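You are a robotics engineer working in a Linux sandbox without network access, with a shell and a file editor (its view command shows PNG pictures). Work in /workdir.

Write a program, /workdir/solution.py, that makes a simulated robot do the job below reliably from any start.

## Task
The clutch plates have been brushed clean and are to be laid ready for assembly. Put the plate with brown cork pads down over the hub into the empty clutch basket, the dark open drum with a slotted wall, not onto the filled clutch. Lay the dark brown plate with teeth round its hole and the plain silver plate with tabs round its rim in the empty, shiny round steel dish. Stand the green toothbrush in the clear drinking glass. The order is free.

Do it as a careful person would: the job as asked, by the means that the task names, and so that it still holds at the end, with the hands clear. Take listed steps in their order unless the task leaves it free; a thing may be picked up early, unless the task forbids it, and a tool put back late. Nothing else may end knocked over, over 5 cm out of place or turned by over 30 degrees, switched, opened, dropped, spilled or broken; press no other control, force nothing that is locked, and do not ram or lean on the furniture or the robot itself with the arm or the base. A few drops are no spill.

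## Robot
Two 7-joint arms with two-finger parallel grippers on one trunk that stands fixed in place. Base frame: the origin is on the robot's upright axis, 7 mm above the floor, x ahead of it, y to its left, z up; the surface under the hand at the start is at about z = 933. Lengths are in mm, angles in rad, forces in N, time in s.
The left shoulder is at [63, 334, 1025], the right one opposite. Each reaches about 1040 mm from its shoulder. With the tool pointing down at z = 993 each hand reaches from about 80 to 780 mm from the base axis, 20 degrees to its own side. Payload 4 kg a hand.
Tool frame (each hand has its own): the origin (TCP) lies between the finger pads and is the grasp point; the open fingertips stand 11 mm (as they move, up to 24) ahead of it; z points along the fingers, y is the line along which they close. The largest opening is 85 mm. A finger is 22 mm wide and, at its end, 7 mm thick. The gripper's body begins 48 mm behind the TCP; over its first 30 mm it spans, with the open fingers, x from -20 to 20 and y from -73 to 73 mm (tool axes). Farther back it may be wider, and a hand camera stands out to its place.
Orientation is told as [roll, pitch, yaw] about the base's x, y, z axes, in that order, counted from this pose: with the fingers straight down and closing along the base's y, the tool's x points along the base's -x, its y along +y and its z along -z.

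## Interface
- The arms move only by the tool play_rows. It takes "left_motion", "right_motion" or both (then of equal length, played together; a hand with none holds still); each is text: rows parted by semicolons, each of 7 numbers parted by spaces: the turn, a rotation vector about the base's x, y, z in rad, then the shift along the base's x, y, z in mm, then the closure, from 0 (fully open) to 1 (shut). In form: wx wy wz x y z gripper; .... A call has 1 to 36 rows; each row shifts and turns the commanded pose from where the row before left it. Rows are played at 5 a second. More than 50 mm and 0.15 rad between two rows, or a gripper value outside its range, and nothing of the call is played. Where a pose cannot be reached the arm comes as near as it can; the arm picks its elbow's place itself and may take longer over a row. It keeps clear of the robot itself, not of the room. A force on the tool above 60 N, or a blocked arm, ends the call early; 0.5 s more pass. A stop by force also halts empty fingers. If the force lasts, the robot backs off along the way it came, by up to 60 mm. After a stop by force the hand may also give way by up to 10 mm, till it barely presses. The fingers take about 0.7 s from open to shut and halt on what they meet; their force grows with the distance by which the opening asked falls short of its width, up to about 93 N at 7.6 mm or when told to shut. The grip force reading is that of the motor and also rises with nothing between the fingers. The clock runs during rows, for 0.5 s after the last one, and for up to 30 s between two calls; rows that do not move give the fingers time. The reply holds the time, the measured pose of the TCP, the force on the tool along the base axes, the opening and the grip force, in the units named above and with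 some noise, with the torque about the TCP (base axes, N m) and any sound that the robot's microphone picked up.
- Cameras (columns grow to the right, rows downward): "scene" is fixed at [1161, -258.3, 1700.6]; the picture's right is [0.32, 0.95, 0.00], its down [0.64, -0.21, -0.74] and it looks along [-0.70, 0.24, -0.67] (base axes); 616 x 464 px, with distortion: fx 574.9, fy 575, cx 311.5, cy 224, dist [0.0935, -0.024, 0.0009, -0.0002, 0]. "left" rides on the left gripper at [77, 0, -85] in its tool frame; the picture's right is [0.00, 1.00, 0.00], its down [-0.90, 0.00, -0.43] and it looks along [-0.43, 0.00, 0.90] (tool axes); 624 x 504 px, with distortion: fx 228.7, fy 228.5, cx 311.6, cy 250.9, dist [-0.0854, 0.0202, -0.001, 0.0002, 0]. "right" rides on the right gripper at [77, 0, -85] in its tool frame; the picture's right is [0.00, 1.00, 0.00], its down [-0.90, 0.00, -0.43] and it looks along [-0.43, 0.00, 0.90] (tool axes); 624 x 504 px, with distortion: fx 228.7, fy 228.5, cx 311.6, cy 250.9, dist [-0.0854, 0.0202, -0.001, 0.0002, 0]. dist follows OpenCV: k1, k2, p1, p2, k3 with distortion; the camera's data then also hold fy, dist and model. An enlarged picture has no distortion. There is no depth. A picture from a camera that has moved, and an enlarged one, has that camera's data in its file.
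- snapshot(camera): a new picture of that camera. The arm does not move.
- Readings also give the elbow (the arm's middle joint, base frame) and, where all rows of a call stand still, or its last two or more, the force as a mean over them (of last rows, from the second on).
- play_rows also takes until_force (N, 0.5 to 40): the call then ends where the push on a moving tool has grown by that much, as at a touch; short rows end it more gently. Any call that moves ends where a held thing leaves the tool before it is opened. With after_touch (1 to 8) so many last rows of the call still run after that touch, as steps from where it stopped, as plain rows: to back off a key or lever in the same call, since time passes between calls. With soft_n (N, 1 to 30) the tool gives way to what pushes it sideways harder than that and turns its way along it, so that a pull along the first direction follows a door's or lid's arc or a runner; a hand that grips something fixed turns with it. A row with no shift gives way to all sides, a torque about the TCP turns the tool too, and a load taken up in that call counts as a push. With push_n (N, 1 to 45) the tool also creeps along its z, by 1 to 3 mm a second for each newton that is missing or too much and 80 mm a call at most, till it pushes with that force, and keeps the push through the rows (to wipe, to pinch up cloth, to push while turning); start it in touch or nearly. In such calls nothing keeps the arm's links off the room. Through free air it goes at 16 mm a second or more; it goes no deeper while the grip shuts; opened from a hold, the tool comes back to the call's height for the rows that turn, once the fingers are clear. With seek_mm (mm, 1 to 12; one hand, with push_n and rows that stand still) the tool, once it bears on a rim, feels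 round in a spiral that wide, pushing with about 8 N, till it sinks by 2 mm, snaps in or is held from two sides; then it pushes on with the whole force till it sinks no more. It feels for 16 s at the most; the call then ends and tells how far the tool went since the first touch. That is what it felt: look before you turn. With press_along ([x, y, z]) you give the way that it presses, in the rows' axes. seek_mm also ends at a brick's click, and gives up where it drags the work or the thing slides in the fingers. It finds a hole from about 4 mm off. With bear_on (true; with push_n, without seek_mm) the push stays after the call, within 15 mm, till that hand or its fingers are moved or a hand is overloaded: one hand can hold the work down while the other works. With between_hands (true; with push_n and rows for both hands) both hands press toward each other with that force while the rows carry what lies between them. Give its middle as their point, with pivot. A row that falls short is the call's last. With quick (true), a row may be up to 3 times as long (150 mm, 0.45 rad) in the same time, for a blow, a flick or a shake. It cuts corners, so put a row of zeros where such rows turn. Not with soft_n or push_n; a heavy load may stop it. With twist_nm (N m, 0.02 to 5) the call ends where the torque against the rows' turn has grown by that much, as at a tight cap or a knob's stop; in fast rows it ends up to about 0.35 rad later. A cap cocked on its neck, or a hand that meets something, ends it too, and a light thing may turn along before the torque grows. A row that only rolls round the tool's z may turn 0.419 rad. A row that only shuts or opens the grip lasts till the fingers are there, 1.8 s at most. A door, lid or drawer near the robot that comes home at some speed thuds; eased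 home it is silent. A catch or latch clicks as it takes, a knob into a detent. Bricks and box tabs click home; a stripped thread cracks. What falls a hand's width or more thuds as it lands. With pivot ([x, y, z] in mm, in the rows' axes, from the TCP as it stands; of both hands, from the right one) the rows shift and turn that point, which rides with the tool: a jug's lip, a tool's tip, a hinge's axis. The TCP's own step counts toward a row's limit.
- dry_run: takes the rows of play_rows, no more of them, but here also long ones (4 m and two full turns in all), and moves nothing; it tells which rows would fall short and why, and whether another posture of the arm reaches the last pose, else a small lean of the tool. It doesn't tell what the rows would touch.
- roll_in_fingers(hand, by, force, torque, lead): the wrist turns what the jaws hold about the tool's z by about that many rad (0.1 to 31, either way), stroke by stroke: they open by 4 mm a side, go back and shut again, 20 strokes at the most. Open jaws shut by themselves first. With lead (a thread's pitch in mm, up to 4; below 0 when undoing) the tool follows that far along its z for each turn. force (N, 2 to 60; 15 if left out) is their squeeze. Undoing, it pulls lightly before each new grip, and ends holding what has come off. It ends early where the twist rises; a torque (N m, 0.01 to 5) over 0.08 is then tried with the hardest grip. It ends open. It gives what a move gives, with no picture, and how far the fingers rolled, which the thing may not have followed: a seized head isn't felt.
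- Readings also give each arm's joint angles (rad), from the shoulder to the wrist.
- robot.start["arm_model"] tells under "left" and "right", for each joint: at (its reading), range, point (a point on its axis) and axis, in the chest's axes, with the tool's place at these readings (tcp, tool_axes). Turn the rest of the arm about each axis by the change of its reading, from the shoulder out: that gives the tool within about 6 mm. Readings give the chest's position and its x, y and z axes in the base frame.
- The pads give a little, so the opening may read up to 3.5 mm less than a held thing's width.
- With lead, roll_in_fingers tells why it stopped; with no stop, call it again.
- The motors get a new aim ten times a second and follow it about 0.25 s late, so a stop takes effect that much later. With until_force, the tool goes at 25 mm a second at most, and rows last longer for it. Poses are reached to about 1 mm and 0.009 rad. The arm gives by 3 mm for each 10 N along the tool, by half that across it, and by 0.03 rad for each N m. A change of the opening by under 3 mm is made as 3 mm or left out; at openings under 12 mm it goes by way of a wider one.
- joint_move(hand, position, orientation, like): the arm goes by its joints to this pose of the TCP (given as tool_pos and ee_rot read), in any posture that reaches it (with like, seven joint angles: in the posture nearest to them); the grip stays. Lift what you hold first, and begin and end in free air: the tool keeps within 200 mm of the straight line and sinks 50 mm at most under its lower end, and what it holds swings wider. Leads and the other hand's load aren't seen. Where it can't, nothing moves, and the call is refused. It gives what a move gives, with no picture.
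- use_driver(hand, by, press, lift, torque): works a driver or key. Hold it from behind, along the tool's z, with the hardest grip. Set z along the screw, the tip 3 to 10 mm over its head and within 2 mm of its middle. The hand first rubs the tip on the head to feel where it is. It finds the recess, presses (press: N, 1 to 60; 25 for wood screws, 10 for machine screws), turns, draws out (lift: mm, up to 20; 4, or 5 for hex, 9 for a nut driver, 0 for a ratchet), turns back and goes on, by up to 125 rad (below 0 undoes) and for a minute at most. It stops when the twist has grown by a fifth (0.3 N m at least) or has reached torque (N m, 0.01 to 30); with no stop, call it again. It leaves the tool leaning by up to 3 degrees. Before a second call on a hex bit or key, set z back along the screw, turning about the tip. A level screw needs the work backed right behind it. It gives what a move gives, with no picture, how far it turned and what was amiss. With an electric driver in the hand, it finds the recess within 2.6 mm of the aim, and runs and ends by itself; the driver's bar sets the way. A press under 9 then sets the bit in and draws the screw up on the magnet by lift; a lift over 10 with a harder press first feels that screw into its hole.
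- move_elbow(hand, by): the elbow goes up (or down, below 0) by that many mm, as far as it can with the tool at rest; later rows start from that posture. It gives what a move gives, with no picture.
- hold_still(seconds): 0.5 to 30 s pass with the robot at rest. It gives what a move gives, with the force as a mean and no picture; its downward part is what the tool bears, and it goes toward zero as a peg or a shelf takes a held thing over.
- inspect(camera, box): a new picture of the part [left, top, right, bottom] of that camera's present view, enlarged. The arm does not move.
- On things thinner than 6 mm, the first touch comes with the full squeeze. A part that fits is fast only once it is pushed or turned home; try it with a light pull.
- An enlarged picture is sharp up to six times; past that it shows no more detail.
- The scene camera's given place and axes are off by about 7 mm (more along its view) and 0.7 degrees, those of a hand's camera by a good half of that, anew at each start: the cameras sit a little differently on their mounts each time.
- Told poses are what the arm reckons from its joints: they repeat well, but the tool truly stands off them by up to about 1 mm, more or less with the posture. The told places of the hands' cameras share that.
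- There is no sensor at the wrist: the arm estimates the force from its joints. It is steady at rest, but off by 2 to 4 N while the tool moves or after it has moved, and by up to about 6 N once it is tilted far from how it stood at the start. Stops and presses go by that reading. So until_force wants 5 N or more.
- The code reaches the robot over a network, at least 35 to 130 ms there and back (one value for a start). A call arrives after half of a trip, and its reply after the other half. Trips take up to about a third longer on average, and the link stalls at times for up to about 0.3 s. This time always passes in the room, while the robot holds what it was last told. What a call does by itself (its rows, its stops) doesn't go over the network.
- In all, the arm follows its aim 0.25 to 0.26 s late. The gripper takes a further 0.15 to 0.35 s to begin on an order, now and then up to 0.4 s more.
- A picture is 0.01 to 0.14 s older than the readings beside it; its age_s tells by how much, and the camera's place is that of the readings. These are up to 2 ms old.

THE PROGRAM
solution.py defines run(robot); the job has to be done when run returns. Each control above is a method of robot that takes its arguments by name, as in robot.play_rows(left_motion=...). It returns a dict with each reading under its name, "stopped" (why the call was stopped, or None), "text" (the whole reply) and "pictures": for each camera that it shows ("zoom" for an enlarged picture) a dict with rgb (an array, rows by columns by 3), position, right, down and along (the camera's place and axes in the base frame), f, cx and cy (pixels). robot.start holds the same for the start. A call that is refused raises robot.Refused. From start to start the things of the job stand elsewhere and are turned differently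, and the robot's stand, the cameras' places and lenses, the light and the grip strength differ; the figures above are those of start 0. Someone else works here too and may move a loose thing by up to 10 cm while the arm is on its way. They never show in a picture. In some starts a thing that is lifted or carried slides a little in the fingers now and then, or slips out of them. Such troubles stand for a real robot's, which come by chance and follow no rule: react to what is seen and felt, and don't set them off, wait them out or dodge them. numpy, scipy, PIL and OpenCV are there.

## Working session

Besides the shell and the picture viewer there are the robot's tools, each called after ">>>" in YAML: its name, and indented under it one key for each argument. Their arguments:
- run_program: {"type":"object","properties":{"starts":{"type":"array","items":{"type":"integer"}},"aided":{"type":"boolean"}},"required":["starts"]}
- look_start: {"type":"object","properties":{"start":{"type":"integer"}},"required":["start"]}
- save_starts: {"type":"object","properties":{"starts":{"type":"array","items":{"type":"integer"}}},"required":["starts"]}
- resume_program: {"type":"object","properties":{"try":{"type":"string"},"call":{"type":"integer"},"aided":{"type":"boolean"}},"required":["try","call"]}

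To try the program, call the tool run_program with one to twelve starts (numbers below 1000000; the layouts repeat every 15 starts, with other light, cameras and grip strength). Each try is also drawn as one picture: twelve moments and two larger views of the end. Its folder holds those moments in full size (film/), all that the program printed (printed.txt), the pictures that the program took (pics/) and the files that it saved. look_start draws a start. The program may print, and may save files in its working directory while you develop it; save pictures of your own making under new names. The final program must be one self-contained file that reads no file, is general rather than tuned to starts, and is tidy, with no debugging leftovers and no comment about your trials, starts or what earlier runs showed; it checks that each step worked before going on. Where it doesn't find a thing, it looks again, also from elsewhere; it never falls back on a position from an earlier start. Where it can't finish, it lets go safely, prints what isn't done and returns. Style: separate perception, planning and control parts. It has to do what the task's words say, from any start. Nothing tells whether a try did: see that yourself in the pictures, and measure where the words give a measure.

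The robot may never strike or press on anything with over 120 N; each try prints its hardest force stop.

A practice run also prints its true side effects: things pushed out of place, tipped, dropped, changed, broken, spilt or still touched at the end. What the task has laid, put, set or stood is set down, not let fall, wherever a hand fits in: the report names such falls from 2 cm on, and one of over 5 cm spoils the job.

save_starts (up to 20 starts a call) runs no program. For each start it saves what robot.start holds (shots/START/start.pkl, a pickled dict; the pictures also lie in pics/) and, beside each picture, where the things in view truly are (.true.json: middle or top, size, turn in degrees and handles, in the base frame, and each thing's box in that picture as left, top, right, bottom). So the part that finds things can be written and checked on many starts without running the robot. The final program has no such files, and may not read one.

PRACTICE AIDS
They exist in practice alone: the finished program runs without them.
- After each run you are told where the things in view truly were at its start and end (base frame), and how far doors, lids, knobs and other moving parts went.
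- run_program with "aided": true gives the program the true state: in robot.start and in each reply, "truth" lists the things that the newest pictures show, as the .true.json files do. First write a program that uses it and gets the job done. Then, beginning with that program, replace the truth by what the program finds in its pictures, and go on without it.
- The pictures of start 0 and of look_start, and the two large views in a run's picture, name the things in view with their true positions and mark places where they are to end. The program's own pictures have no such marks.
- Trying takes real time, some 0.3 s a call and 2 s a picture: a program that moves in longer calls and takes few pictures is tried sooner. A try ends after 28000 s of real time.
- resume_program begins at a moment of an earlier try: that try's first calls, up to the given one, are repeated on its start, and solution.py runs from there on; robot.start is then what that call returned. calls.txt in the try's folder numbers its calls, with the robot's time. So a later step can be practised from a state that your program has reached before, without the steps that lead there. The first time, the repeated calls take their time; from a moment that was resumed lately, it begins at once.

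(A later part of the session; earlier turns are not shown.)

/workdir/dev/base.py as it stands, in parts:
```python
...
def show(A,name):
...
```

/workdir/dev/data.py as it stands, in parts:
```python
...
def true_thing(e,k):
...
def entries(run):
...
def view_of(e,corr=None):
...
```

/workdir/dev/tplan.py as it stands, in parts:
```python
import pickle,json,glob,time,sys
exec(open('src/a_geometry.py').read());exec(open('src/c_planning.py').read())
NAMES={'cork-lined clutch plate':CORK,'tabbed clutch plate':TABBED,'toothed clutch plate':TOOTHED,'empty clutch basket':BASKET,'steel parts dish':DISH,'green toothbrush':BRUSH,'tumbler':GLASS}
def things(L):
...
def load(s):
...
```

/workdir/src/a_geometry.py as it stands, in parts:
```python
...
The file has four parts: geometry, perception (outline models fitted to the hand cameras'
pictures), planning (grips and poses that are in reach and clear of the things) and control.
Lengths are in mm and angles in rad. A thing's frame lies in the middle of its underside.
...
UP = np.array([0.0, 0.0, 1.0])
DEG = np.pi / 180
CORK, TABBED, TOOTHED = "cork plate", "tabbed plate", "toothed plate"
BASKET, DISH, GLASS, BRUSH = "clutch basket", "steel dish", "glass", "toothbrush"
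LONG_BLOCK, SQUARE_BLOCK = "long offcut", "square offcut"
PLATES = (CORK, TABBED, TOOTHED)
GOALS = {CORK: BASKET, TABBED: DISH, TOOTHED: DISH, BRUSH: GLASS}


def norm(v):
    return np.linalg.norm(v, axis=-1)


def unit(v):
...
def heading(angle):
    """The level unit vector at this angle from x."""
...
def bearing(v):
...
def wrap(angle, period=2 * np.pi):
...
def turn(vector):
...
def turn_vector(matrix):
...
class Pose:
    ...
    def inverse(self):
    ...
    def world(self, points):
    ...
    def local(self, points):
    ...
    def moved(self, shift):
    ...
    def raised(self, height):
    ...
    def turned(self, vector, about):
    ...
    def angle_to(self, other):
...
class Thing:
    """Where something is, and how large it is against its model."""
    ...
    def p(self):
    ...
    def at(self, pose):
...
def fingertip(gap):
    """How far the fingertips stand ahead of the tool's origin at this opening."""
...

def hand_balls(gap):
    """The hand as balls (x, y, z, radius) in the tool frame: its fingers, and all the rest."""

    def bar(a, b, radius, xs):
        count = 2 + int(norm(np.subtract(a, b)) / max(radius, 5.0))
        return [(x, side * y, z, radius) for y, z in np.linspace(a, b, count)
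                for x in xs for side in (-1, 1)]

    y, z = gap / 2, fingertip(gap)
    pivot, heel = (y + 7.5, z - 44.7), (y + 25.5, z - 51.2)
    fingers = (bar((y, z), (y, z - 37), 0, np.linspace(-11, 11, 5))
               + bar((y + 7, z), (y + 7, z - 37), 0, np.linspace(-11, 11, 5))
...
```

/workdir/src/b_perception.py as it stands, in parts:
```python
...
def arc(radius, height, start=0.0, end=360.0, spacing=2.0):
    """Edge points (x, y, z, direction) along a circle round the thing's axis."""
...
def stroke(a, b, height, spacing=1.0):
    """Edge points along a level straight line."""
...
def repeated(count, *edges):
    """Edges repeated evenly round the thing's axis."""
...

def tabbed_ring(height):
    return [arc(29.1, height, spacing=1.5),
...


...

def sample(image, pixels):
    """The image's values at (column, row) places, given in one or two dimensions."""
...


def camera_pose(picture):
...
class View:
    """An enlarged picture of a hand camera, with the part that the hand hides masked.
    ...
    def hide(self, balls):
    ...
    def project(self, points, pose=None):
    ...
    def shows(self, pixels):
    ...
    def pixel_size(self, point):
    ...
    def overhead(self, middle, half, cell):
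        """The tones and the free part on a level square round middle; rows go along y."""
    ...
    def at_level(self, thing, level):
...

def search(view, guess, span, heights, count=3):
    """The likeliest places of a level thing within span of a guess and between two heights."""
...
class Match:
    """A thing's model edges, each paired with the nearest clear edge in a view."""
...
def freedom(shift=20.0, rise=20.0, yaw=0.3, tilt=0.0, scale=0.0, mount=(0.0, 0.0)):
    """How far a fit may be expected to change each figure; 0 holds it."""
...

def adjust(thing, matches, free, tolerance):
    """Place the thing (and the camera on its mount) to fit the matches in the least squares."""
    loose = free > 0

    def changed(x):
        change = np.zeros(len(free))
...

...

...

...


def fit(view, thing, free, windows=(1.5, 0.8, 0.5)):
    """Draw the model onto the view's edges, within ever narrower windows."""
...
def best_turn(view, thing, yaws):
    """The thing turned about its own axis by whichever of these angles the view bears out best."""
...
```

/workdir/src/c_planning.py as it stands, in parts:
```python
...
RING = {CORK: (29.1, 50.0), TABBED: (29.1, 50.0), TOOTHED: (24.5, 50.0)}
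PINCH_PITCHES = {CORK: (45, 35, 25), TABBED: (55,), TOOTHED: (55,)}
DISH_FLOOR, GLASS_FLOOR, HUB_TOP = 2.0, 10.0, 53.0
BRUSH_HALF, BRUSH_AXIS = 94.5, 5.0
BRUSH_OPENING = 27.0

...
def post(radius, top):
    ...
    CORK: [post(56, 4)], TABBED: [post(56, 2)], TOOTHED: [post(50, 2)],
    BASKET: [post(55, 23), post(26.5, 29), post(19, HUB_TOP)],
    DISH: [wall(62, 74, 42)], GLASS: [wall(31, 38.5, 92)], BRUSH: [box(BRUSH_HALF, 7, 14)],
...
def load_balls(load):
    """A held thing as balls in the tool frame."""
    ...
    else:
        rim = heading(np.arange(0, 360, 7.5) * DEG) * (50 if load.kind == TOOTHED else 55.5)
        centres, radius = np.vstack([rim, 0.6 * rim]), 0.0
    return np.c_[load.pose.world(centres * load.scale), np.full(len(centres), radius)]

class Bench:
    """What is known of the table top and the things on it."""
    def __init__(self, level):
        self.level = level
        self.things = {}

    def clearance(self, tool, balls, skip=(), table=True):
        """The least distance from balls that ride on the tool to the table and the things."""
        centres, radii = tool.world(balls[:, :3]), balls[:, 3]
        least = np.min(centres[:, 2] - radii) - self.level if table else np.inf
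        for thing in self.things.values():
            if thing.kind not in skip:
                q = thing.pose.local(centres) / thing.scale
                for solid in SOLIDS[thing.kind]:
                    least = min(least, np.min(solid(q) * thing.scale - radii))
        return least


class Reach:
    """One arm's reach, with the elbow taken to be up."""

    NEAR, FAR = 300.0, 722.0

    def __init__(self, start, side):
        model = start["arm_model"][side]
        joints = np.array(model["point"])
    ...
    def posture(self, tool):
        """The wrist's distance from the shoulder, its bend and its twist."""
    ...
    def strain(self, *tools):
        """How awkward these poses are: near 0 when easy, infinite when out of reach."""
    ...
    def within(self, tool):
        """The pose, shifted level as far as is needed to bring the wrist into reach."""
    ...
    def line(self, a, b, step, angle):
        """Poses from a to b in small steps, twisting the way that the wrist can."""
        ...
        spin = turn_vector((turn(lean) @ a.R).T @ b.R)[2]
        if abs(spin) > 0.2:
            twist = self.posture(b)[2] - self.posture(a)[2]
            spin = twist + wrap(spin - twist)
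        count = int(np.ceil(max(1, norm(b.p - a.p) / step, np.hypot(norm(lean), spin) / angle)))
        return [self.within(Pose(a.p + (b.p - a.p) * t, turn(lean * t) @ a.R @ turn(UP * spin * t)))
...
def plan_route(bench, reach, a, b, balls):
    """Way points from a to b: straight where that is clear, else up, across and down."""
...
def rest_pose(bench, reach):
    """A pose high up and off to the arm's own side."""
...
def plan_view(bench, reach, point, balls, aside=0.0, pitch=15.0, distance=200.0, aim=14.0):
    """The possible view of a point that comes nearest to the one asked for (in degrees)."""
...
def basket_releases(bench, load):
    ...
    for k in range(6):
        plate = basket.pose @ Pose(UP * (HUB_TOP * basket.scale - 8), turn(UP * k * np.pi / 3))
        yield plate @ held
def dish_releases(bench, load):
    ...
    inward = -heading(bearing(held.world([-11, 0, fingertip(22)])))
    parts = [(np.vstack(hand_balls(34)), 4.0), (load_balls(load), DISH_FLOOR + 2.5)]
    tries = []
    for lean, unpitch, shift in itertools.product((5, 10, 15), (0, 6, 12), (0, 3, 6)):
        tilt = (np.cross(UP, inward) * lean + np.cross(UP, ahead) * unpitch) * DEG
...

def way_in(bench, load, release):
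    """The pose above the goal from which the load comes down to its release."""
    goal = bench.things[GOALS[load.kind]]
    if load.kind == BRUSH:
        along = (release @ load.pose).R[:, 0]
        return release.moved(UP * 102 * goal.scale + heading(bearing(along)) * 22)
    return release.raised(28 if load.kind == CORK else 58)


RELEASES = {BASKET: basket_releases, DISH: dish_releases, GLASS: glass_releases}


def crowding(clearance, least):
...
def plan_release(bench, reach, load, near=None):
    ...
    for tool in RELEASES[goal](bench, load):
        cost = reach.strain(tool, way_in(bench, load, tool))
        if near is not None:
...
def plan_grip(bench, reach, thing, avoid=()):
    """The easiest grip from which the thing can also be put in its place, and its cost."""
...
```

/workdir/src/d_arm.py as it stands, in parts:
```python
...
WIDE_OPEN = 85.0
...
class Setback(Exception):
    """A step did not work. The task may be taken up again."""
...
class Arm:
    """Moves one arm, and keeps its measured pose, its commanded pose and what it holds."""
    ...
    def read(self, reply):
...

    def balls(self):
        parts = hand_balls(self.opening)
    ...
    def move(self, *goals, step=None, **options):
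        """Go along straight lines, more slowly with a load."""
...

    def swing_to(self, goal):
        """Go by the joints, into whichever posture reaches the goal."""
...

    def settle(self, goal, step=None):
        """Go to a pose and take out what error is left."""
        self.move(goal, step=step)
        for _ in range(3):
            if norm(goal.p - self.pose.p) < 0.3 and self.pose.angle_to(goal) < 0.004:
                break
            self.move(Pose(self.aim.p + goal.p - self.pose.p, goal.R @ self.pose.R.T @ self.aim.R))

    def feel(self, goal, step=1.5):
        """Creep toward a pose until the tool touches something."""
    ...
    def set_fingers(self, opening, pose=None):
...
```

View /workdir/dev/a.png

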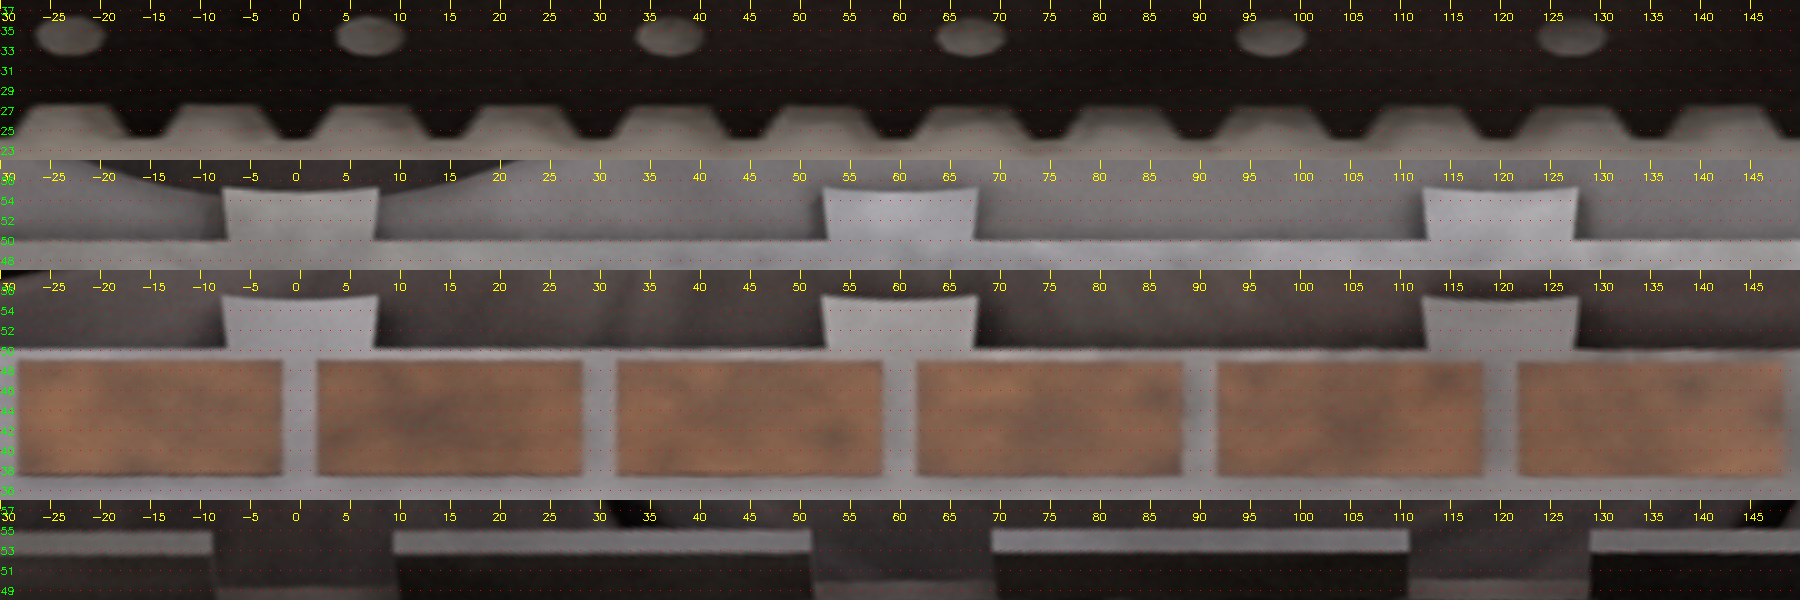

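```bash
cd /workdir; python3 - <<'E'
import re
s=open('src/a_geometry.py').read()
a=s.index('def hand_balls')
s=s[:a]+'''def hand_balls(gap, webbed=True):
    """The hand as balls (x, y, z, radius) in the tool frame: its fingers, and all the rest.

    webbed fills the hollow in the back of each finger, to be on the safe side.
    """

    def bar(a, b, radius, xs):
        count = 2 + int(norm(np.subtract(a, b)) / max(radius, 5.0))
        return [(x, side * y, z, radius) for y, z in np.linspace(a, b, count)
                for x in xs for side in (-1, 1)]

    y, z = gap / 2, fingertip(gap)
    pivot, heel = (y + 7.5, z - 44.7), (y + 25.5, z - 51.2)
    fingers = (bar((y, z), (y, z - 37), 0, np.linspace(-11, 11, 5))
               + bar((y + 7, z), (y + 7, z - 37), 0, np.linspace(-11, 11, 5))
               + bar((y + 7.5, z - 10), heel if webbed else pivot, 6, (-3, 3)))
    rest = (bar(pivot, (13.2, -78), 6.5, (-15, 0, 15))
            + bar(pivot, heel, 6.5, (0,))
            + bar(heel, (55 + gap / 12, -64 - gap / 3.6), 6.5, (-9, 9))
            + bar((0, -60), (31, -60), 12, (-12, 0, 12))
            + bar((0, -80), (50, -80), 14, (-14, 0, 14))
            + bar((0, -74), (11, -74), 8, (-47, -35))
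            + bar((0, -90), (5, -100), 14, (-40,))
            + bar((0, -98), (0, -125), 19, (83,))
            + bar((0, -150), (22, -150), 26, (52,))
            + bar((0, -130), (0, -310), 47, (0,)))
    return np.array(fingers), np.array(rest)


'''
open('src/a_geometry.py','w').write(s)

s=open('src/b_perception.py').read()
a=s.index('def tabbed_ring');b=s.index('def sample(')
s=s[:a]+'''def flanks(inner, outer, height, spacing=1.0):
    """The line between two (radius, degrees) points, and its mirror image in the x axis."""
    return np.vstack([stroke(*(radius * heading(side * angle * DEG)[:2]
                               for radius, angle in (inner, outer)), height, spacing)
                      for side in (-1, 1)])


def tabbed_ring(height):
    return [arc(29.1, height, spacing=1.5),
            repeated(6, arc(50, height, 9, 51), stroke((55.1, -6), (55.1, 6), height, 2),
                     flanks((51, 7.45), (54.6, 7.75), height))]


def rectangle(half_x, half_y, height):
    return [repeated(2, stroke((half_x, 6 - half_y), (half_x, half_y - 6), height, 2),
                     stroke((6 - half_x, half_y), (half_x - 6, half_y), height, 2))]


def brush_sides():
    profile = np.array([(-95, 0), (-94.5, 2), (-90, 5.5), (-80, 7.2), (-65, 7.7), (-45, 6.7),
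                        (-28, 6), (-20, 6.7), (0, 6.9), (10, 6), (20, 4.6), (30, 3.7), (45, 3),
                        (58, 3.3), (64, 5.6)])
    return [stroke(a * (1, side), b * (1, side), BRUSH_AXIS, 2)
            for a, b in itertools.pairwise(profile) for side in (-1, 1)]


class Outline:
    """A thing's edges: rough ones to search for, and all of them to fit.

    period is the turn, in degrees, after which it looks the same; slack is how far, in mm,
    its edges may seem to lie off the model's.
    """

    def __init__(self, rough, edges=None, period=0.0, slack=0.5):
        self.rough = np.vstack(rough)
        self.edges = np.vstack(edges or rough)
        self.period, self.slack, self.round = period * DEG, slack, period <= 60
        self.radius = norm(self.edges[:, :2]).max()
        self.middle = UP * self.edges[:, 2].mean()


HUB_EDGES = np.vstack([arc(7, HUB_TOP, spacing=0.8), arc(14.2, HUB_TOP, spacing=1.0)])
OUTLINES = {
    CORK: Outline([arc(29.1, 2.6), arc(37.4, 2.6), arc(50, 2.6)],
                  tabbed_ring(2.6) + [repeated(12, arc(37.4, 3.2, 3, 27),
                                               flanks((39, 1.7), (47, 1.7), 3.2, 3))], 60),
    TABBED: Outline([arc(29.1, 1.6), arc(50, 1.6)], tabbed_ring(1.6), 60),
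    TOOTHED: Outline([arc(26, 1.2), arc(50, 1.2)],
                     [arc(50, 1.2), repeated(24, arc(27.5, 1.2, 5, 10),
                                             flanks((25.2, 2.2), (26.6, 3.1), 1.2, 2))], 15),
    BASKET: Outline([HUB_EDGES, arc(52.6, WALL_TOP), arc(54.9, WALL_TOP)],
                    [HUB_EDGES,
                     repeated(6, arc(52.6, WALL_TOP, 11, 49), arc(54.9, WALL_TOP, 11, 49),
                              flanks((53.5, 9.05), (54, 9.05), WALL_TOP, 0.2))], 60),
    DISH: Outline([arc(74.3, 40.5)], slack=1.2),
    GLASS: Outline([arc(39, 91), arc(36.7, 91)], slack=0.8),
    BRUSH: Outline(brush_sides(), period=360, slack=1.5),
    LONG_BLOCK: Outline(rectangle(79, 44, 44), period=180, slack=2.5),
    SQUARE_BLOCK: Outline(rectangle(64, 64, 49), period=90, slack=2.5),
}


'''+s[b:]
a=s.index('def search(')
s=s[:a]+s[a:].replace('def search(','def search_edges(',1)
a=s.index('def adjust(')
s=s[:a]+s[a:].replace('''    loose = free > 0
''','''    loose = free > 0
    loose[5] &= OUTLINES[thing.kind].period > 0
''',1)
s+='''def greenness(tone):
    return tone[..., 1] - np.maximum(tone[..., 0], tone[..., 2])


def search_green(view, guess, span, heights):
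    """Places of the brush near a guess, from the long green patches on its handle."""
    middle = np.append(guess.p[:2], np.mean(heights) + BRUSH_AXIS)
    half = int(span + BRUSH_HALF)
    tone, free = view.overhead(middle, half, 1.0)
    green = ndimage.binary_opening(greenness(tone) * free > 0.28)
    groups, count = ndimage.label(ndimage.distance_transform_edt(~green) < 25)
    found = []
    for group in range(1, count + 1):
        points = np.argwhere(green & (groups == group))[:, ::-1] - half
        if not 80 < len(points) < 2500:
            continue
        along = np.linalg.eigh(np.cov(points.T))[1][:, 1]
        place = middle + np.append(points.mean(0), -BRUSH_AXIS)
        for yaw in bearing(along) + np.array([0, np.pi]):
            tries = [guess.at(Pose(place + heading(yaw) * shift, turn(UP * yaw)))
                     for shift in range(-6, 72, 6)]
            match = max((fit(view, thing, freedom(shift=3, rise=0), (5, 2)) for thing in tries),
                        key=lambda match: match.closeness)
            found.append((match.thing, match.closeness))
    return sorted(found, key=lambda entry: -entry[1])[:1]


def search(view, guess, span, heights):
    """Places that are worth a closer look, with their scores, the best first."""
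    return (search_green if guess.kind == BRUSH else search_edges)(view, guess, span, heights)


def ring_tones(match, radii, height):
    """The tones on circles round a thing's axis, where they show."""
    points = np.vstack([arc(radius, height)[:, :3] for radius in radii]) * match.thing.scale
    pixels = match.view.project(match.thing.pose.world(points))
    return sample(match.view.tone, pixels)[match.view.shows(pixels)]


def has_cork(match):
    """Whether the outer part of a tabbed ring is much browner than its inner part."""
    outer, inner = ring_tones(match, (40, 43, 46), 3), ring_tones(match, (31.5, 34.5), 3)
    if min(len(outer), len(inner)) < 10:
        return False
    return np.median(outer[:, 0] - outer[:, 2]) - np.median(inner[:, 0] - inner[:, 2]) > 0.2


def is_filled(match):
    """Whether a light plate covers a basket's well, which is dark when it is empty."""
    well, rim = ring_tones(match, (36, 40, 44), WALL_TOP), ring_tones(match, (53.7,), WALL_TOP)
    if min(len(well), len(rim)) < 10:
        return False
    return np.median(well) > np.median(rim) - 0.2


def refine(view, thing, tilt=0.0):
    """Fit a thing that has been placed roughly and whose turn is not known yet."""
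    outline = OUTLINES[thing.kind]
    if outline.round and outline.period:
        thing = best_turn(view, thing, np.arange(-outline.period, outline.period, 3 * DEG) / 2)
    return fit(view, thing, freedom(rise=0 if thing.kind == BRUSH else 20, tilt=tilt))


def is_sound(match, shown=0.6):
    """Whether the view shows enough of the thing, and this thing rather than a like one."""
    kind = match.thing.kind
    return (match.support > 0.62 and match.shown.mean() > shown
            and (kind not in (CORK, TABBED) or has_cork(match) == (kind == CORK)))


def recognise(view, guess, span, heights, shown=0.6, tilt=0.0):
    """The thing's match near a guess, or None."""
    for thing, score in search(view, guess, span, heights):
        if score > 0.2 and is_sound(match := refine(view, thing, tilt), shown):
            return match
    return None


def follow(view, plate):
    """Fit a plate that may have shifted, turned or tilted a little, or return None."""
    free = freedom(shift=5, rise=3, tilt=0.1)
    match = fit(view, plate, free)
    for tilt in itertools.product((0, -0.2, 0.2), repeat=2):
        if match.support > 0.85:
            break
        start = plate.at(plate.pose.turned([*tilt, 0], plate.p))
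        start = fit(view, start, freedom(yaw=0, tilt=0.2), (8, 5, 3, 1.5)).thing
        other = fit(view, best_turn(view, start, np.arange(-24, 25, 1.5) * DEG), free)
        match = max(match, other, key=lambda m: m.support)
    return match if is_sound(match, 0.25) else None


def follow_goal(view, goal):
    """Confirm a goal under the hand from the little that shows of it, or return None."""
    edges = HUB_EDGES if goal.kind == BASKET else None
    for window in (4.0, 2.0, 1.2):
        goal = adjust(goal, [Match(view, goal, window, edges)], freedom(2, 0, 0), window / 2)[0]
    match = Match(view, goal, 1.2, edges)
    return match if match.support > 0.55 else None


def stands_in(views, glass):
    """Whether all views show the brush's green patches on one line that leans in the glass."""
    near_green = [ndimage.distance_transform_edt(greenness(view.tone) < 0.2).astype(np.float32)
                  * view.pixel_size(glass.p + UP * 60) for view in views]
    along = np.r_[10:42:4, 70:110:4][:, None]
    leans = np.arange(15, 46, 2)[:, None, None] * DEG
    best = 0.0
    for azimuth, askew, offset in itertools.product(np.arange(0, 360, 4) * DEG,
                                                    (-0.5, -0.25, 0, 0.25, 0.5), (14, 22)):
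        foot = glass.p + (UP * GLASS_FLOOR - heading(azimuth + askew) * offset) * glass.scale
        points = foot + along * (heading(azimuth) * np.sin(leans) + UP * np.cos(leans))
        green = [view.shows(view.project(points)) & (sample(near, view.project(points)) < 4)
                 for view, near in zip(views, near_green)]
        best = max(best, np.mean(green, (0, 2)).max())
    return best


'''
open('src/b_perception.py','w').write(s)

s=open('src/a_geometry.py').read()
s=s.replace('''BRUSH: GLASS}
''','''BRUSH: GLASS}

# The things' models; each is scaled to the size at which it is seen.
WALL_TOP, HUB_TOP = 27.6, 52.3
DISH_FLOOR, GLASS_FLOOR = 14.0, 15.0
BRUSH_HALF, BRUSH_AXIS = 94.5, 6.0
''')
open('src/a_geometry.py','w').write(s)
s=open('src/c_planning.py').read()
s=s.replace('''DISH_FLOOR, GLASS_FLOOR, HUB_TOP = 2.0, 10.0, 53.0
BRUSH_HALF, BRUSH_AXIS = 94.5, 5.0
''','')
s=s.replace("post(55, 23), post(26.5, 29)","post(55, WALL_TOP), post(26.5, 29.2)")
s=s.replace('''        if abs(spin) > 0.2:
            twist = self.posture(b)[2] - self.posture(a)[2]
            spin = twist + wrap(spin - twist)
''','''        twist = self.posture(b)[2] - self.posture(a)[2]
        spin = twist + wrap(spin - twist)
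''')
s=s.replace("HUB_TOP * basket.scale - 8","HUB_TOP * basket.scale - 6")
s=s.replace("(load_balls(load), DISH_FLOOR + 2.5)","(load_balls(load), DISH_FLOOR * dish.scale + 4)")
s=s.replace("itertools.product((5, 10, 15), (0, 6, 12), (0, 3, 6))","itertools.product((0, 3, 6, 10), (0, 4, 8), (0, 3))")
open('src/c_planning.py','w').write(s)
E
cat > src/e_job.py <<'E'
class Eye:
    """An arm's camera, and where it truly sits against its told place."""

    def __init__(self, robot, arm):
        self.robot, self.arm = robot, arm
        self.lens = robot.start["pictures"][arm.side]
        self.mount = arm.pose.inverse() @ camera_pose(self.lens)
        self.correction, self.calibrated = Pose(np.zeros(3)), False

    def view(self, point, radius):
        """A new picture of a level disc round the point."""
        rim = (self.arm.pose @ self.mount).local(point + radius * heading(np.arange(16) * 0.39))
        pixels = rim[:, :2] / np.maximum(rim[:, 2:], 10) * self.lens["f"]
        pixels += (self.lens["cx"], self.lens["cy"])
        size = np.array(self.lens["rgb"].shape[1::-1])
        low = np.clip(pixels.min(0), 0, size - 40)
        box = np.r_[low, np.clip(pixels.max(0), low + 40, size)].astype(int).tolist()
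        picture = self.robot.inspect(camera=self.arm.side, box=box)["pictures"]["zoom"]
        hand = np.vstack(hand_balls(self.arm.gap, webbed=False))
        return View(picture, self.correction, self.in_room(hand))

    def in_room(self, balls):
        return np.c_[self.arm.pose.world(balls[:, :3]), balls[:, 3]]

    def past_load(self, view):
        """The view with what the arm holds masked as well."""
        if self.arm.load:
            view.hide(self.in_room(load_balls(self.arm.load)))
        return view

    def close_up(self, thing, margin):
        outline = OUTLINES[thing.kind]
        return self.past_load(self.view(thing.pose.world(outline.middle), outline.radius + margin))


class Scout:
    """Takes the hand cameras round the table and keeps the bench up to date."""

    NOMINAL_LEVEL = 938.0
    GRID = [(400, 250), (700, 250), (700, -50), (400, -50), (400, -350), (700, -350),
            (950, -50), (950, 250), (550, 450), (550, -600), (550, 100), (550, -200)]
    CALIBRATION_VIEWS = [dict(aside=70, pitch=12, distance=170),
                         dict(aside=35, pitch=48, distance=170, aim=8),
                         dict(pitch=0, distance=260, aim=0),
                         dict(aside=-35, pitch=48, distance=170, aim=8),
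                         dict(aside=-70, pitch=12, distance=170)]

    def __init__(self, robot, arms):
        self.arms = arms
        self.eyes = {arm: Eye(robot, arm) for arm in arms}
        self.bench = Bench(self.NOMINAL_LEVEL)
        self.level_known = False
        self.resting = set()

    def travel(self, arm, goal):
        """Take an arm to a pose over the table, with the other one out of its way."""
        for other in self.arms:
            if other is not arm:
                self.rest(other)
        self.resting.discard(arm)
        arm.travel(self.bench, goal)

    def rest(self, arm):
        if arm not in self.resting:
            arm.travel(self.bench, rest_pose(self.bench, arm.reach))
            self.resting.add(arm)

    def face(self, arm, point, **how):
        tool = plan_view(self.bench, arm.reach, point, arm.balls(), **how)
        if tool is not None:
            self.travel(arm, tool)
        return tool is not None

    def heights(self, kind, view):
        """Between which heights a thing may seem to stand, if its size is not quite known."""
        level = self.bench.level
        doubt = 0.07 * (view.pose.p[2] - level) + (3 if self.level_known else 10)
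        return level - doubt, level + doubt + (55 if kind in PLATES else 0)

    def note(self, match):
        thing = match.thing
        if thing.kind not in PLATES:
            thing = match.view.at_level(thing, self.bench.level)
        self.bench.things[thing.kind] = thing
        return thing

    def scan(self, arm, point, kinds):
        """Look over the table round a point. Returns the view and the kinds found there."""
        eye = self.eyes[arm]
        wide = eye.past_load(eye.view(point, 220))
        leads = []
        for kind in kinds:
            guess = self.bench.things.get(kind, Thing(kind, None)).at(Pose(point))
            leads += search(wide, guess, 190, self.heights(kind, wide))
        found = {}
        for thing, score in sorted(leads, key=lambda lead: -lead[1]):
            taken = any(norm((thing.p - other.p)[:2]) < 40 for other in found.values())
            if score < 0.3 or thing.kind in found or taken:
                continue
            view = eye.close_up(thing, 30)
            match = recognise(view, thing, 15, thing.p[2] + np.array([-15, 15]), shown=0.8)
            if match and not (thing.kind == BASKET and is_filled(match)):
                found[thing.kind] = self.note(match)
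        return wide, set(found)

    def survey(self, arm, kinds, first=()):
        """Look over the table, place by place, until these kinds have been seen."""
        missing, views = set(kinds), []
        for x, y in [*first, *self.GRID]:
            point = np.array([x, y, self.bench.level])
            lookers = [arm] + [other for other in self.arms if other is not arm and not arm.load]
            for looker in lookers:
                if missing and self.face(looker, point, distance=380, aim=6):
                    view, found = self.scan(looker, point, sorted(missing))
                    views.append((point, view))
                    missing -= found
                    break
        return views, missing

    def find_blocks(self, views):
        level = self.bench.level
        for kind in (LONG_BLOCK, SQUARE_BLOCK):
            leads = [lead for point, view in views
                     for lead in search(view, Thing(kind, Pose(point)), 190, (level - 20, level + 20))]
            thing, score = max(leads, key=lambda lead: lead[1], default=(None, 0))
            if score > 0.25:
                self.bench.things[kind] = thing.at(Pose(np.append(thing.p[:2], level), thing.pose.R))

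    def sight(self, arm, thing, **how):
        """Look closely at where a thing should be."""
        if not self.face(arm, thing.pose.world(OUTLINES[thing.kind].middle), **how):
            return None
        view = self.eyes[arm].close_up(thing, 28)
        return recognise(view, thing, 25, self.heights(thing.kind, view))

    def locate(self, arm, kind):
        """Find where a thing is now; if it is not where it was, look round for it."""
        thing = self.bench.things.get(kind)
        how = dict(pitch=25, distance=250, aim=-4) if arm.load else {}
        match = thing and self.sight(arm, thing, **how)
        if not match and not self.survey(arm, [kind], [thing.p[:2]] if thing else [])[1]:
            match = self.sight(arm, self.bench.things[kind], **how)
        if not match:
            raise Setback(f"the {kind} was not found")
        return self.note(match)

    def calibrate(self, arm):
        """Find the camera's true mount and the table's height from views round the basket."""
        eye = self.eyes[arm]
        if eye.calibrated:
            return
        if BASKET not in self.bench.things:
            self.locate(arm, BASKET)
        matches = [self.sight(arm, self.bench.things[BASKET], **how)
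                   for how in self.CALIBRATION_VIEWS]
        matches = [match for match in matches if match]
        miss = np.inf
        if len(matches) >= 4:
            basket = matches[0].thing
            matches = [turned_like(match, basket) for match in matches]
            basket, change, miss = adjust(basket, matches, freedom(scale=0.05, mount=(4, 0.007)), 3)
        if miss > 1.2:
            self.locate(arm, BASKET)
            raise Setback("the views of the basket do not agree")
        eye.correction, eye.calibrated = eye.correction @ change, True
        self.bench.things[BASKET] = basket
        self.bench.set_level(basket.p[2])
        self.level_known = True


class Worker:
    """Picks each thing up and puts it in its place, checking every step."""

    def __init__(self, robot):
        self.robot = robot
        self.arms = [Arm(robot, side) for side in ("left", "right")]
        self.scout = Scout(robot, self.arms)
        self.bench = self.scout.bench
        self.arm = self.arms[0]
        self.taken_from = None
        self.failed_grips = {kind: [] for kind in GOALS}

    @property
    def eye(self):
        return self.scout.eyes[self.arm]

    def look_round(self):
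        views, _ = self.scout.survey(self.arm, [*GOALS, *GOALS.values()])
        self.scout.find_blocks(views)

    def choose_arm(self, kind):
        """Keep to the arm at work unless the other one has it much easier."""
        thing = self.bench.things[kind]
        self.arm = min(self.arms, key=lambda arm: (
            plan_grip(self.bench, arm.reach, thing, self.failed_grips[kind])[1]
            + (0 if arm is self.arm else 2.0)))

    def do(self, kind):
        """One attempt at putting a thing in its place."""
        self.scout.calibrate(self.arm)
        for needed in (kind, GOALS[kind]):
            if needed not in self.bench.things:
                self.scout.locate(self.arm, needed)
        if not self.bench.at_goal(kind):
            self.choose_arm(kind)
            self.scout.calibrate(self.arm)
        self.scout.locate(self.arm, GOALS[kind])
        if self.bench.at_goal(kind) and self.in_place(kind):
            return True
        self.pick(self.scout.locate(self.arm, kind))
        self.place()
        return False

    def pick(self, thing):
        arm = self.arm
        grip, _ = plan_grip(self.bench, arm.reach, thing, self.failed_grips[thing.kind])
        if grip is None:
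            raise Setback(f"there is no room to grip the {thing.kind}")
        arm.opening = grip.opening
        self.scout.travel(arm, grip.tool.raised(60))
        if arm.move(grip.tool.raised(20 if thing.kind == BRUSH else 14), step=5, until_force=12):
            self.failed_grips[thing.kind].append(grip.tool)
            raise Setback("something is in the hand's way")
        view = self.eye.close_up(thing, 15)
        match = recognise(view, thing, 10, thing.p[2] + np.array([-8, 8]), shown=0.3)
        if not match or norm(match.thing.p - thing.p) > 14:
            raise Setback(f"the {thing.kind} has moved")
        match = turned_like(match, thing)
        grip_on_thing = thing.pose.inverse() @ grip.tool
        thing = self.touch_down(match, grip_on_thing)
        self.taken_from = arm.pose.raised(1.0 if thing.kind == BRUSH else 0.3)
        arm.set_fingers(grip.squeeze, self.taken_from)
        arm.load = thing.at(arm.pose.inverse() @ thing.pose)
        self.bench.lift(thing.kind)
        self.failed_grips[thing.kind].append(grip.tool)
        arm.move(arm.aim.raised(10), step=3)
        self.check_load()
        self.failed_grips[thing.kind].pop()

    def touch_down(self, match, grip_on_thing):
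        """Lower the open fingers onto what the thing lies on, which tells its height and size."""
        arm, thing = self.arm, match.thing
        for clear in (14 if thing.kind == BRUSH else 7, 3):
            tool = thing.pose @ grip_on_thing
            arm.settle(tool.raised(clear))
            if not arm.feel(tool.raised(-13)):
                raise Setback(f"nothing was felt under the {thing.kind}")
            thing = match.view.at_level(match.thing, thing.p[2] + arm.pose.p[2] - tool.p[2])
            if norm((thing.pose @ grip_on_thing).p - arm.pose.p) < 1.5:
                break
        return thing

    def check_load(self):
        """Make sure that the load is held, and see how. Returns the view that showed it."""
        arm = self.arm
        if not arm.holds():
            raise Setback(f"the {arm.load.kind} is not in the fingers")
        held = arm.load.at(arm.pose @ arm.load.pose)
        view = self.eye.view(held.p, 70 if held.kind == CORK else 95)
        if held.kind in PLATES:
            match = follow(view, held)
            if not match:
                raise Setback(f"the {held.kind} does not sit right in the fingers")
            arm.load = held.at(arm.pose.inverse() @ match.thing.pose)
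        return view

    def plan_release(self, near=None):
        release, _ = plan_release(self.bench, self.arm.reach, self.arm.load, near)
        if release is None:
            raise Setback(f"the {GOALS[self.arm.load.kind]} is out of reach")
        return release

    def sees_goal(self):
        """Check the load, and whether the goal is still under it."""
        goal = self.bench.things[GOALS[self.arm.load.kind]]
        match = follow_goal(self.eye.past_load(self.check_load()), goal)
        if match and goal.kind == BASKET:
            self.bench.things[BASKET] = match.thing
        return bool(match)

    def bring_down(self):
        """Bring the load to where it can be let go. False if the goal is not there."""
        arm = self.arm
        release = self.plan_release()
        self.scout.travel(arm, way_in(self.bench, arm.load, release)[0])
        if not self.sees_goal() and arm.load.kind != BRUSH:
            return False
        release = self.plan_release(release)
        way = way_in(self.bench, arm.load, release)
        touched = arm.move(*way, release, step=5, until_force=8)
        if not touched or arm.pose.p[2] < release.p[2] + 5:
            for _ in range(4):
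                if not self.sees_goal():
                    break
                if arm.load.kind != CORK:
                    return True
                release = self.plan_release(release)
                now, wanted = arm.pose @ arm.load.pose, release @ arm.load.pose
                if norm((wanted.p - now.p)[:2]) < 0.4 and abs(wrap(wanted.yaw - now.yaw)) < 0.007:
                    return True
                arm.settle(release)
            else:
                return True
        arm.move(*way[::-1], step=10)
        return False

    def place(self):
        arm = self.arm
        kind = arm.load.kind
        for _ in range(3):
            if self.bring_down():
                break
            self.scout.locate(arm, GOALS[kind])
        else:
            raise Setback(f"the {kind} could not be brought into the {GOALS[kind]}")
        self.let_go(4.5 if kind == CORK else 10)
        back = -arm.aim.R[:, 2] * 45 + UP * 15 if kind == BRUSH else UP * 45
        arm.move(arm.reach.within(arm.aim.moved(back)), step=12)
        arm.opening = WIDE_OPEN

    def let_go(self, wider):
        arm = self.arm
        self.bench.put(arm.load.at(arm.pose @ arm.load.pose))
        arm.load = None
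        arm.set_fingers(arm.gap + wider)

    def in_place(self, kind):
        """Look whether a thing that was let go at its goal has come to rest there."""
        goal = self.bench.things[GOALS[kind]]
        if kind == BRUSH:
            views = []
            for how in (dict(pitch=35, aside=40), dict(pitch=35, aside=-40)):
                if self.scout.face(self.arm, goal.p + UP * 70, distance=280, aim=5, **how):
                    views.append(self.eye.view(goal.p + UP * 70, 90))
            return bool(views) and stands_in(views, goal) > 0.8
        view = self.eye.close_up(goal, 15)
        plate = self.bench.things[kind].at(Pose(goal.p))
        match = recognise(view, plate, 20, goal.p[2] + np.array([-3, 35]), tilt=0.1)
        if not match:
            return False
        self.bench.things[kind] = match.thing
        if kind == CORK and match.thing.p[2] > goal.p[2] + 9:
            raise Setback("the cork plate has not sunk into the basket")
        return True

    def recover(self):
        """After a setback: get clear, and put back what is still held."""
        arm = self.arm
        try:
            if arm.load and arm.holds():
                if norm(arm.pose.p - self.taken_from.p) > 30:
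                    self.scout.travel(arm, self.taken_from.raised(40))
                arm.feel(self.taken_from, step=4)
        except (Setback, self.robot.Refused):
            pass
        if arm.load:
            self.let_go(10 if arm.holds() else 18)
        if self.bench.clearance(arm.pose, arm.balls()) < 40:
            arm.move(arm.reach.within(arm.aim.raised(60)), step=12)
        arm.opening = WIDE_OPEN


def run(robot):
    worker = Worker(robot)
    worker.look_round()
    reasons = dict.fromkeys(GOALS, "not tried")
    for kind in list(GOALS) * 2:
        for _ in range(5):
            try:
                if kind not in reasons or worker.do(kind):
                    reasons.pop(kind, None)
                    break
            except (Setback, robot.Refused) as setback:
                reasons[kind] = str(setback)
                print(f"{kind}: {setback}")
                worker.recover()
    worker.scout.rest(worker.arm)
    for kind, reason in reasons.items():
        print(f"Not done: the {kind} is not in the {GOALS[kind]} ({reason}).")
    if not reasons:
        print("Done.")
E
python3 - <<'E'
s=open('/workdir/src/d_arm.py').read()
s=s.replace('''    def swing_to(self, goal):''','''    def travel(self, bench, goal):
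        """Go over the things to a pose; by the joints, if the arm can't in a straight line."""
        try:
            self.move(*plan_route(bench, self.reach, self.aim, goal, self.balls()))
        except OutOfReach:
            high = [self.reach.within(pose.raised(max(0.0, bench.level + 260 - pose.p[2])))
                    for pose in (self.aim, goal)]
            for pose in high:
                self.swing_to(pose)
            self.move(goal)

    def swing_to(self, goal):''')
s=s.replace('''    def balls(self):''','''    def holds(self):
        return self.gap > self.opening + 2.5

    def balls(self):''')
s=s.replace('''        self.move(goal, step=step)
        for _ in range(3):
            if norm(goal.p - self.pose.p) < 0.3 and self.pose.angle_to(goal) < 0.004:
                break
            self.move(Pose(self.aim.p + goal.p - self.pose.p, goal.R @ self.pose.R.T @ self.aim.R))
''','''        for _ in range(3):
            if norm(goal.p - self.pose.p) < 0.35 and self.pose.angle_to(goal) < 0.005:
                break
            aim = Pose(self.aim.p + goal.p - self.pose.p, goal.R @ self.pose.R.T @ self.aim.R)
            self.move(aim, step=5)
''').replace("def settle(self, goal, step=None):","def settle(self, goal):").replace("Go to a pose and take out what error is left.","Go to a pose close by, aiming off by as much as the arm hangs back.")
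open('/workdir/src/d_arm.py','w').write(s)
s=open('/workdir/src/b_perception.py').read()
s=s.replace('''def greenness(''','''def turned_like(match, other):
    """The same match, with the thing turned by whole periods to lie nearest to another."""
    thing, outline = match.thing, OUTLINES[other.kind]
    spin = turn_vector(thing.pose.R.T @ other.pose.R)[2]
    whole = Pose(np.zeros(3), turn(UP * (spin - wrap(spin, outline.period))))
    return Match(match.view, thing.at(thing.pose @ whole), outline.slack)


def greenness(''')
open('/workdir/src/b_perception.py','w').write(s)
s=open('/workdir/src/c_planning.py').read()
s=s.replace('''        rim = heading(np.arange(0, 360, 7.5) * DEG) * (50 if load.kind == TOOTHED else 55.5)
        centres, radius = np.vstack([rim, 0.6 * rim]), 0.0
''','''        rings = [arc(radius, 0, spacing=5) for radius in np.arange(47.5, RING[load.kind][0], -5)]
        if load.kind != TOOTHED:
            rings.append(repeated(6, arc(53, 0, -10, 10, spacing=5)))
        centres, radius = np.vstack(rings)[:, :3] + UP * 2.5, 2.5
''')
s=s.replace('''        self.things = {}

''','''        self.things = {}
        self.lifted = None

    def set_level(self, level):
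        self.level = level
        for kind, thing in self.things.items():
            if kind not in PLATES and not self.at_goal(kind):
                self.things[kind] = thing.at(thing.pose.raised(level - thing.p[2]))

    def lift(self, kind):
        self.lifted = kind

    def put(self, thing):
        self.things[thing.kind], self.lifted = thing, None

    def at_goal(self, kind):
        """Whether a thing was last known to be over or in its goal."""
        thing, goal = self.things.get(kind), self.things.get(GOALS.get(kind))
        return bool(thing and goal) and norm((thing.p - goal.p)[:2]) < 45

''')
s=s.replace("if thing.kind not in skip:","if thing.kind not in skip and thing.kind != self.lifted:")
a=s.index('def way_in');b=s.index('RELEASES =')
s=s[:a]+'''def way_in(bench, load, release):
    """Poses by which the load comes down to its release; the goal can be seen from the first."""
    ahead = heading(bearing(release.R[:, 0]))
    if load.kind == BRUSH:
        ahead = heading(bearing((release @ load.pose).R[:, 0]))
        return [release.moved(UP * 98 * bench.things[GLASS].scale + ahead * 14)]
    if load.kind == CORK:
        return [release.raised(18)]
    return [release.moved(UP * 42 - ahead * 30), release.raised(32)]


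'''+s[b:]
s=s.replace("reach.strain(tool, way_in(bench, load, tool))","reach.strain(tool, *way_in(bench, load, tool))")
open('/workdir/src/c_planning.py','w').write(s)
E
cat > dev/spy.py <<'E'

# ---- development wrapper ----
import pickle, sys, time as _time
_NAMES={'cork-lined clutch plate':CORK,'tabbed clutch plate':TABBED,'toothed clutch plate':TOOTHED,'empty clutch basket':BASKET,'steel parts dish':DISH,'green toothbrush':BRUSH,'tumbler':GLASS}
np.set_printoptions(precision=1,suppress=True)
class Spy:
    def __init__(s,robot):
        s.r=robot;s.start=robot.start;s.Refused=robot.Refused;s.T={};s.note(robot.start);s.n=0;s.last=robot.start
    def note(s,r):
        for o in r.get('truth') or []:
            k=_NAMES.get(o['name'],o['name'])
            if 'offcut' in o['name']: k=SQUARE_BLOCK if max(o['size'])<150 else LONG_BLOCK
            if 'centre' in o: s.T[k]=o
    def __getattr__(s,n):
        def f(**kw):
            s.n+=1;r=getattr(s.r,n)(**kw);s.note(r)
            if 'clock' in r: s.last=r
            ex=[k for k in r if k not in s.start and 'times' not in k and 'mean' not in k]
            if n=='joint_move' or (r['stopped'] and 'was asked' not in r['stopped']) or any('reach' in k or 'sound' in k or 'hear' in k for k in ex): D('  !',n,r['stopped'],[(k[:50],str(r[k])[:150]) for k in ex])
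            return r
        return f
    def thing(s,k):
        o=s.T[k];return Thing(k,Pose(o['centre'][:2]+[o['foot_top_z'][0] if o['tilt']<2 else o['centre'][2]-1],turn(UP*o['yaw']*DEG)))
_F=open('debug.txt','w');_LOG=[];_S=[]
def D(*a): print('%5.1f #%d'%(_S[0].last['clock'],_S[0].n),*a,file=_F,flush=True)
def err(t):
    s='%s %s y%.1f t%.1f s%.3f'%(t.kind,t.p,t.pose.yaw/DEG,t.pose.tilt/DEG,t.scale)
    if t.kind in _S[0].T:
        q=_S[0].thing(t.kind);s+=' ERR %s y%.1f T%d'%(t.p-q.p,wrap(t.pose.yaw-q.pose.yaw,OUTLINES[t.kind].period or 1e-6)/DEG,_S[0].T[t.kind]['tilt'])
    return s
def wrapf(owner,name,after):
    f=owner[name] if isinstance(owner,dict) else getattr(owner,name)
    def g(*a,**k):
        r=f(*a,**k);after(r,*a,**k);return r
    owner.__setitem__(name,g) if isinstance(owner,dict) else setattr(owner,name,g)
def _view(v,eye,point,radius):
    A=eye.arm;fr=sys._getframe(2);lab=[]
    while fr and len(lab)<4:
        if fr.f_code.co_name not in('g','close_up'): lab.append(fr.f_code.co_name)
        fr=fr.f_back
    _LOG.append(dict(n=_S[0].n,label='<'.join(lab),T=dict(_S[0].T),p=A.pose.p,R=A.pose.R,gap=A.gap,point=point,radius=radius,corr=(eye.correction.p,eye.correction.R),load=A.load and (A.load.kind,A.load.p,A.load.pose.R,A.load.scale),calls=[]))
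def _call(name):
    def after(m,view,t,*a,**k):
        _LOG[-1]['calls'].append((name,t.kind,t.p,t.pose.R,t.scale,a,k,m and (m.thing.p,m.thing.pose.R)));pickle.dump(_LOG,open('log.pkl','wb'))
        D(' ',name,'[%s]'%_LOG[-1]['label'].split('<')[0],'sup %.2f vis %.2f %s'%(m.support,m.shown.mean(),err(m.thing)) if m else 'NONE '+err(t))
    return after
wrapf(Eye,'view',_view)
for _n in('recognise','follow','follow_goal'): wrapf(globals(),_n,_call(_n))
wrapf(globals(),'stands_in',lambda r,*a:D('  stands',r))
wrapf(globals(),'is_filled',lambda r,*a:r and D('  filled'))
wrapf(Scout,'find_blocks',lambda r,s,*a:[D(' block',err(s.bench.things[k]) if k in s.bench.things else 'NONE') for k in(LONG_BLOCK,SQUARE_BLOCK)])
wrapf(Bench,'set_level',lambda r,b,l:D('level',err(b.things[BASKET]),[(e.correction.p,turn_vector(e.correction.R)/DEG*10) for e in _S[1].scout.eyes.values() if e.calibrated]))
wrapf(Worker,'__init__',lambda r,w,*a:_S.append(w))
wrapf(Worker,'touch_down',lambda t,w,*a:D(' touch',w.arm.side,'pitch %d'%(180.5-w.arm.pose.tilt/DEG),err(t)))
wrapf(Worker,'pick',lambda t,w,*a:D('picked gap',w.arm.gap,'force',_S[0].last[w.arm.side+'_finger_force']))
wrapf(Worker,'let_go',lambda t,w,*a:D('let go',[(k[:4],[int(x) for x in _S[0].T[k]['centre']],_S[0].T[k]['tilt']) for k in GOALS if k in _S[0].T]))
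_run=run;_print=print
def print(*a,**k):
    _print(*a,**k)
    if 'file' not in k: D('PRINT',*a)
def run(robot):
    _S.append(Spy(robot));_run(_S[0]);D('cpu',_time.process_time())
E
cat > dev/build.sh <<'E'
#!/bin/bash
cd /workdir; cat src/*.py > solution.py; for f in "$@"; do cat dev/$f.py >> solution.py; done; python3 -m py_compile solution.py && wc -l solution.py
E
chmod +x dev/build.sh; dev/build.sh spy
cat > dev/t5.py <<'E'
exec(open('dev/data.py').read())
L=entries('runs/010_start0');corr=Pose(*pickle.load(open('runs/010_start0/corr.pkl','rb')))
G=[(400,250),(700,250),(700,-50),(400,-50),(400,-350)]
def tr(e,t): 
    q=true_thing(e,t.kind);return '%s y%.1f'%(t.p-q.p,wrap(t.pose.yaw-q.pose.yaw,OUTLINES[t.kind].period or 1e-6)/DEG)
for e in L:
    v=view_of(e,corr);t0=time.time();k=e['label'].split(' ',1)[-1]
    if e['label']=='survey':
        P=np.array([*G.pop(0),938.]);print(e['id'],P)
        for k in OUTLINES:
            t0=time.time();c=search(v,Thing(k,Pose(P)),190,(900,975+55*(k in PLATES)) if 'offc' not in k else (918,958))
            print('   ',k,'%.1fs'%(time.time()-t0),[('%.2f'%s,int(norm((t.p-true_thing(e,k).p)[:2]))) for t,s in c])
    elif e['label'].split()[0] in('far','look','hover','calib'):
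        t=true_thing(e,k);m=recognise(v,t,15,t.p[2]+np.array([-15,15]),shown=.3);print(e['id'],e['label'],m and ('%.2f %.2f'%(m.support,m.shown.mean()),tr(e,m.thing)),'%.1fs'%(time.time()-t0))
    elif e['load']:
        T=Pose(e['p'],e['R']);ld=Thing(e['load'][0],Pose(*e['load'][1:3]),e['load'][3]);out=[]
        if ld.kind!=BRUSH:
            m=follow(v,ld.at(T@ld.pose));out.append(m and ('%.2f %.2f'%(m.support,m.shown.mean()),tr(e,m.thing),'tilt %.1f'%(m.thing.pose.tilt/DEG)))
        b=load_balls(ld);b[:,:3]=T.world(b[:,:3]);v.hide(b)
        m=follow_goal(v,true_thing(e,GOALS[ld.kind]));out.append(m and ('%.2f %.2f'%(m.support,m.shown.mean()),tr(e,m.thing)))
        print(e['id'],e['label'],out,'%.1fs'%(time.time()-t0))
    elif k==BRUSH: print(stands_in([v],true_thing(e,GLASS)),time.time()-t0)
E
python3 dev/t5.py
```

```text
1469 solution.py
005 [400. 250. 938.]
    cork plate 0.7s [('0.48', 189), ('0.29', 195), ('0.28', 141)]
    tabbed plate 0.7s [('0.64', 3), ('0.32', 170), ('0.31', 154)]
    toothed plate 0.6s [('0.44', 371), ('0.44', 372), ('0.39', 213)]
    clutch basket 0.7s [('0.31', 4), ('0.30', 8), ('0.30', 178)]
    steel dish 0.5s [('0.31', 306), ('0.29', 513), ('0.29', 181)]
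    glass 0.2s [('0.39', 406), ('0.37', 420), ('0.37', 538)]Traceback (most recent call last):
  File "/workdir/dev/t5.py", line 11, in <module>
    t0=time.time();c=search(v,Thing(k,Pose(P)),190,(900,975+55*(k in PLATES)) if 'offc' not in k else (918,958))
                     ~~~~~~^^^^^^^^^^^^^^^^^^^^^^^^^^^^^^^^^^^^^^^^^^^^^^^^^^^^^^^^^^^^^^^^^^^^^^^^^^^^^^^^^^^^^
  File "<string>", line 323, in search
  File "<string>", line 315, in search_green
  File "<string>", line 316, in <lambda>
AttributeError: 'Match' object has no attribute 'closeness'
```

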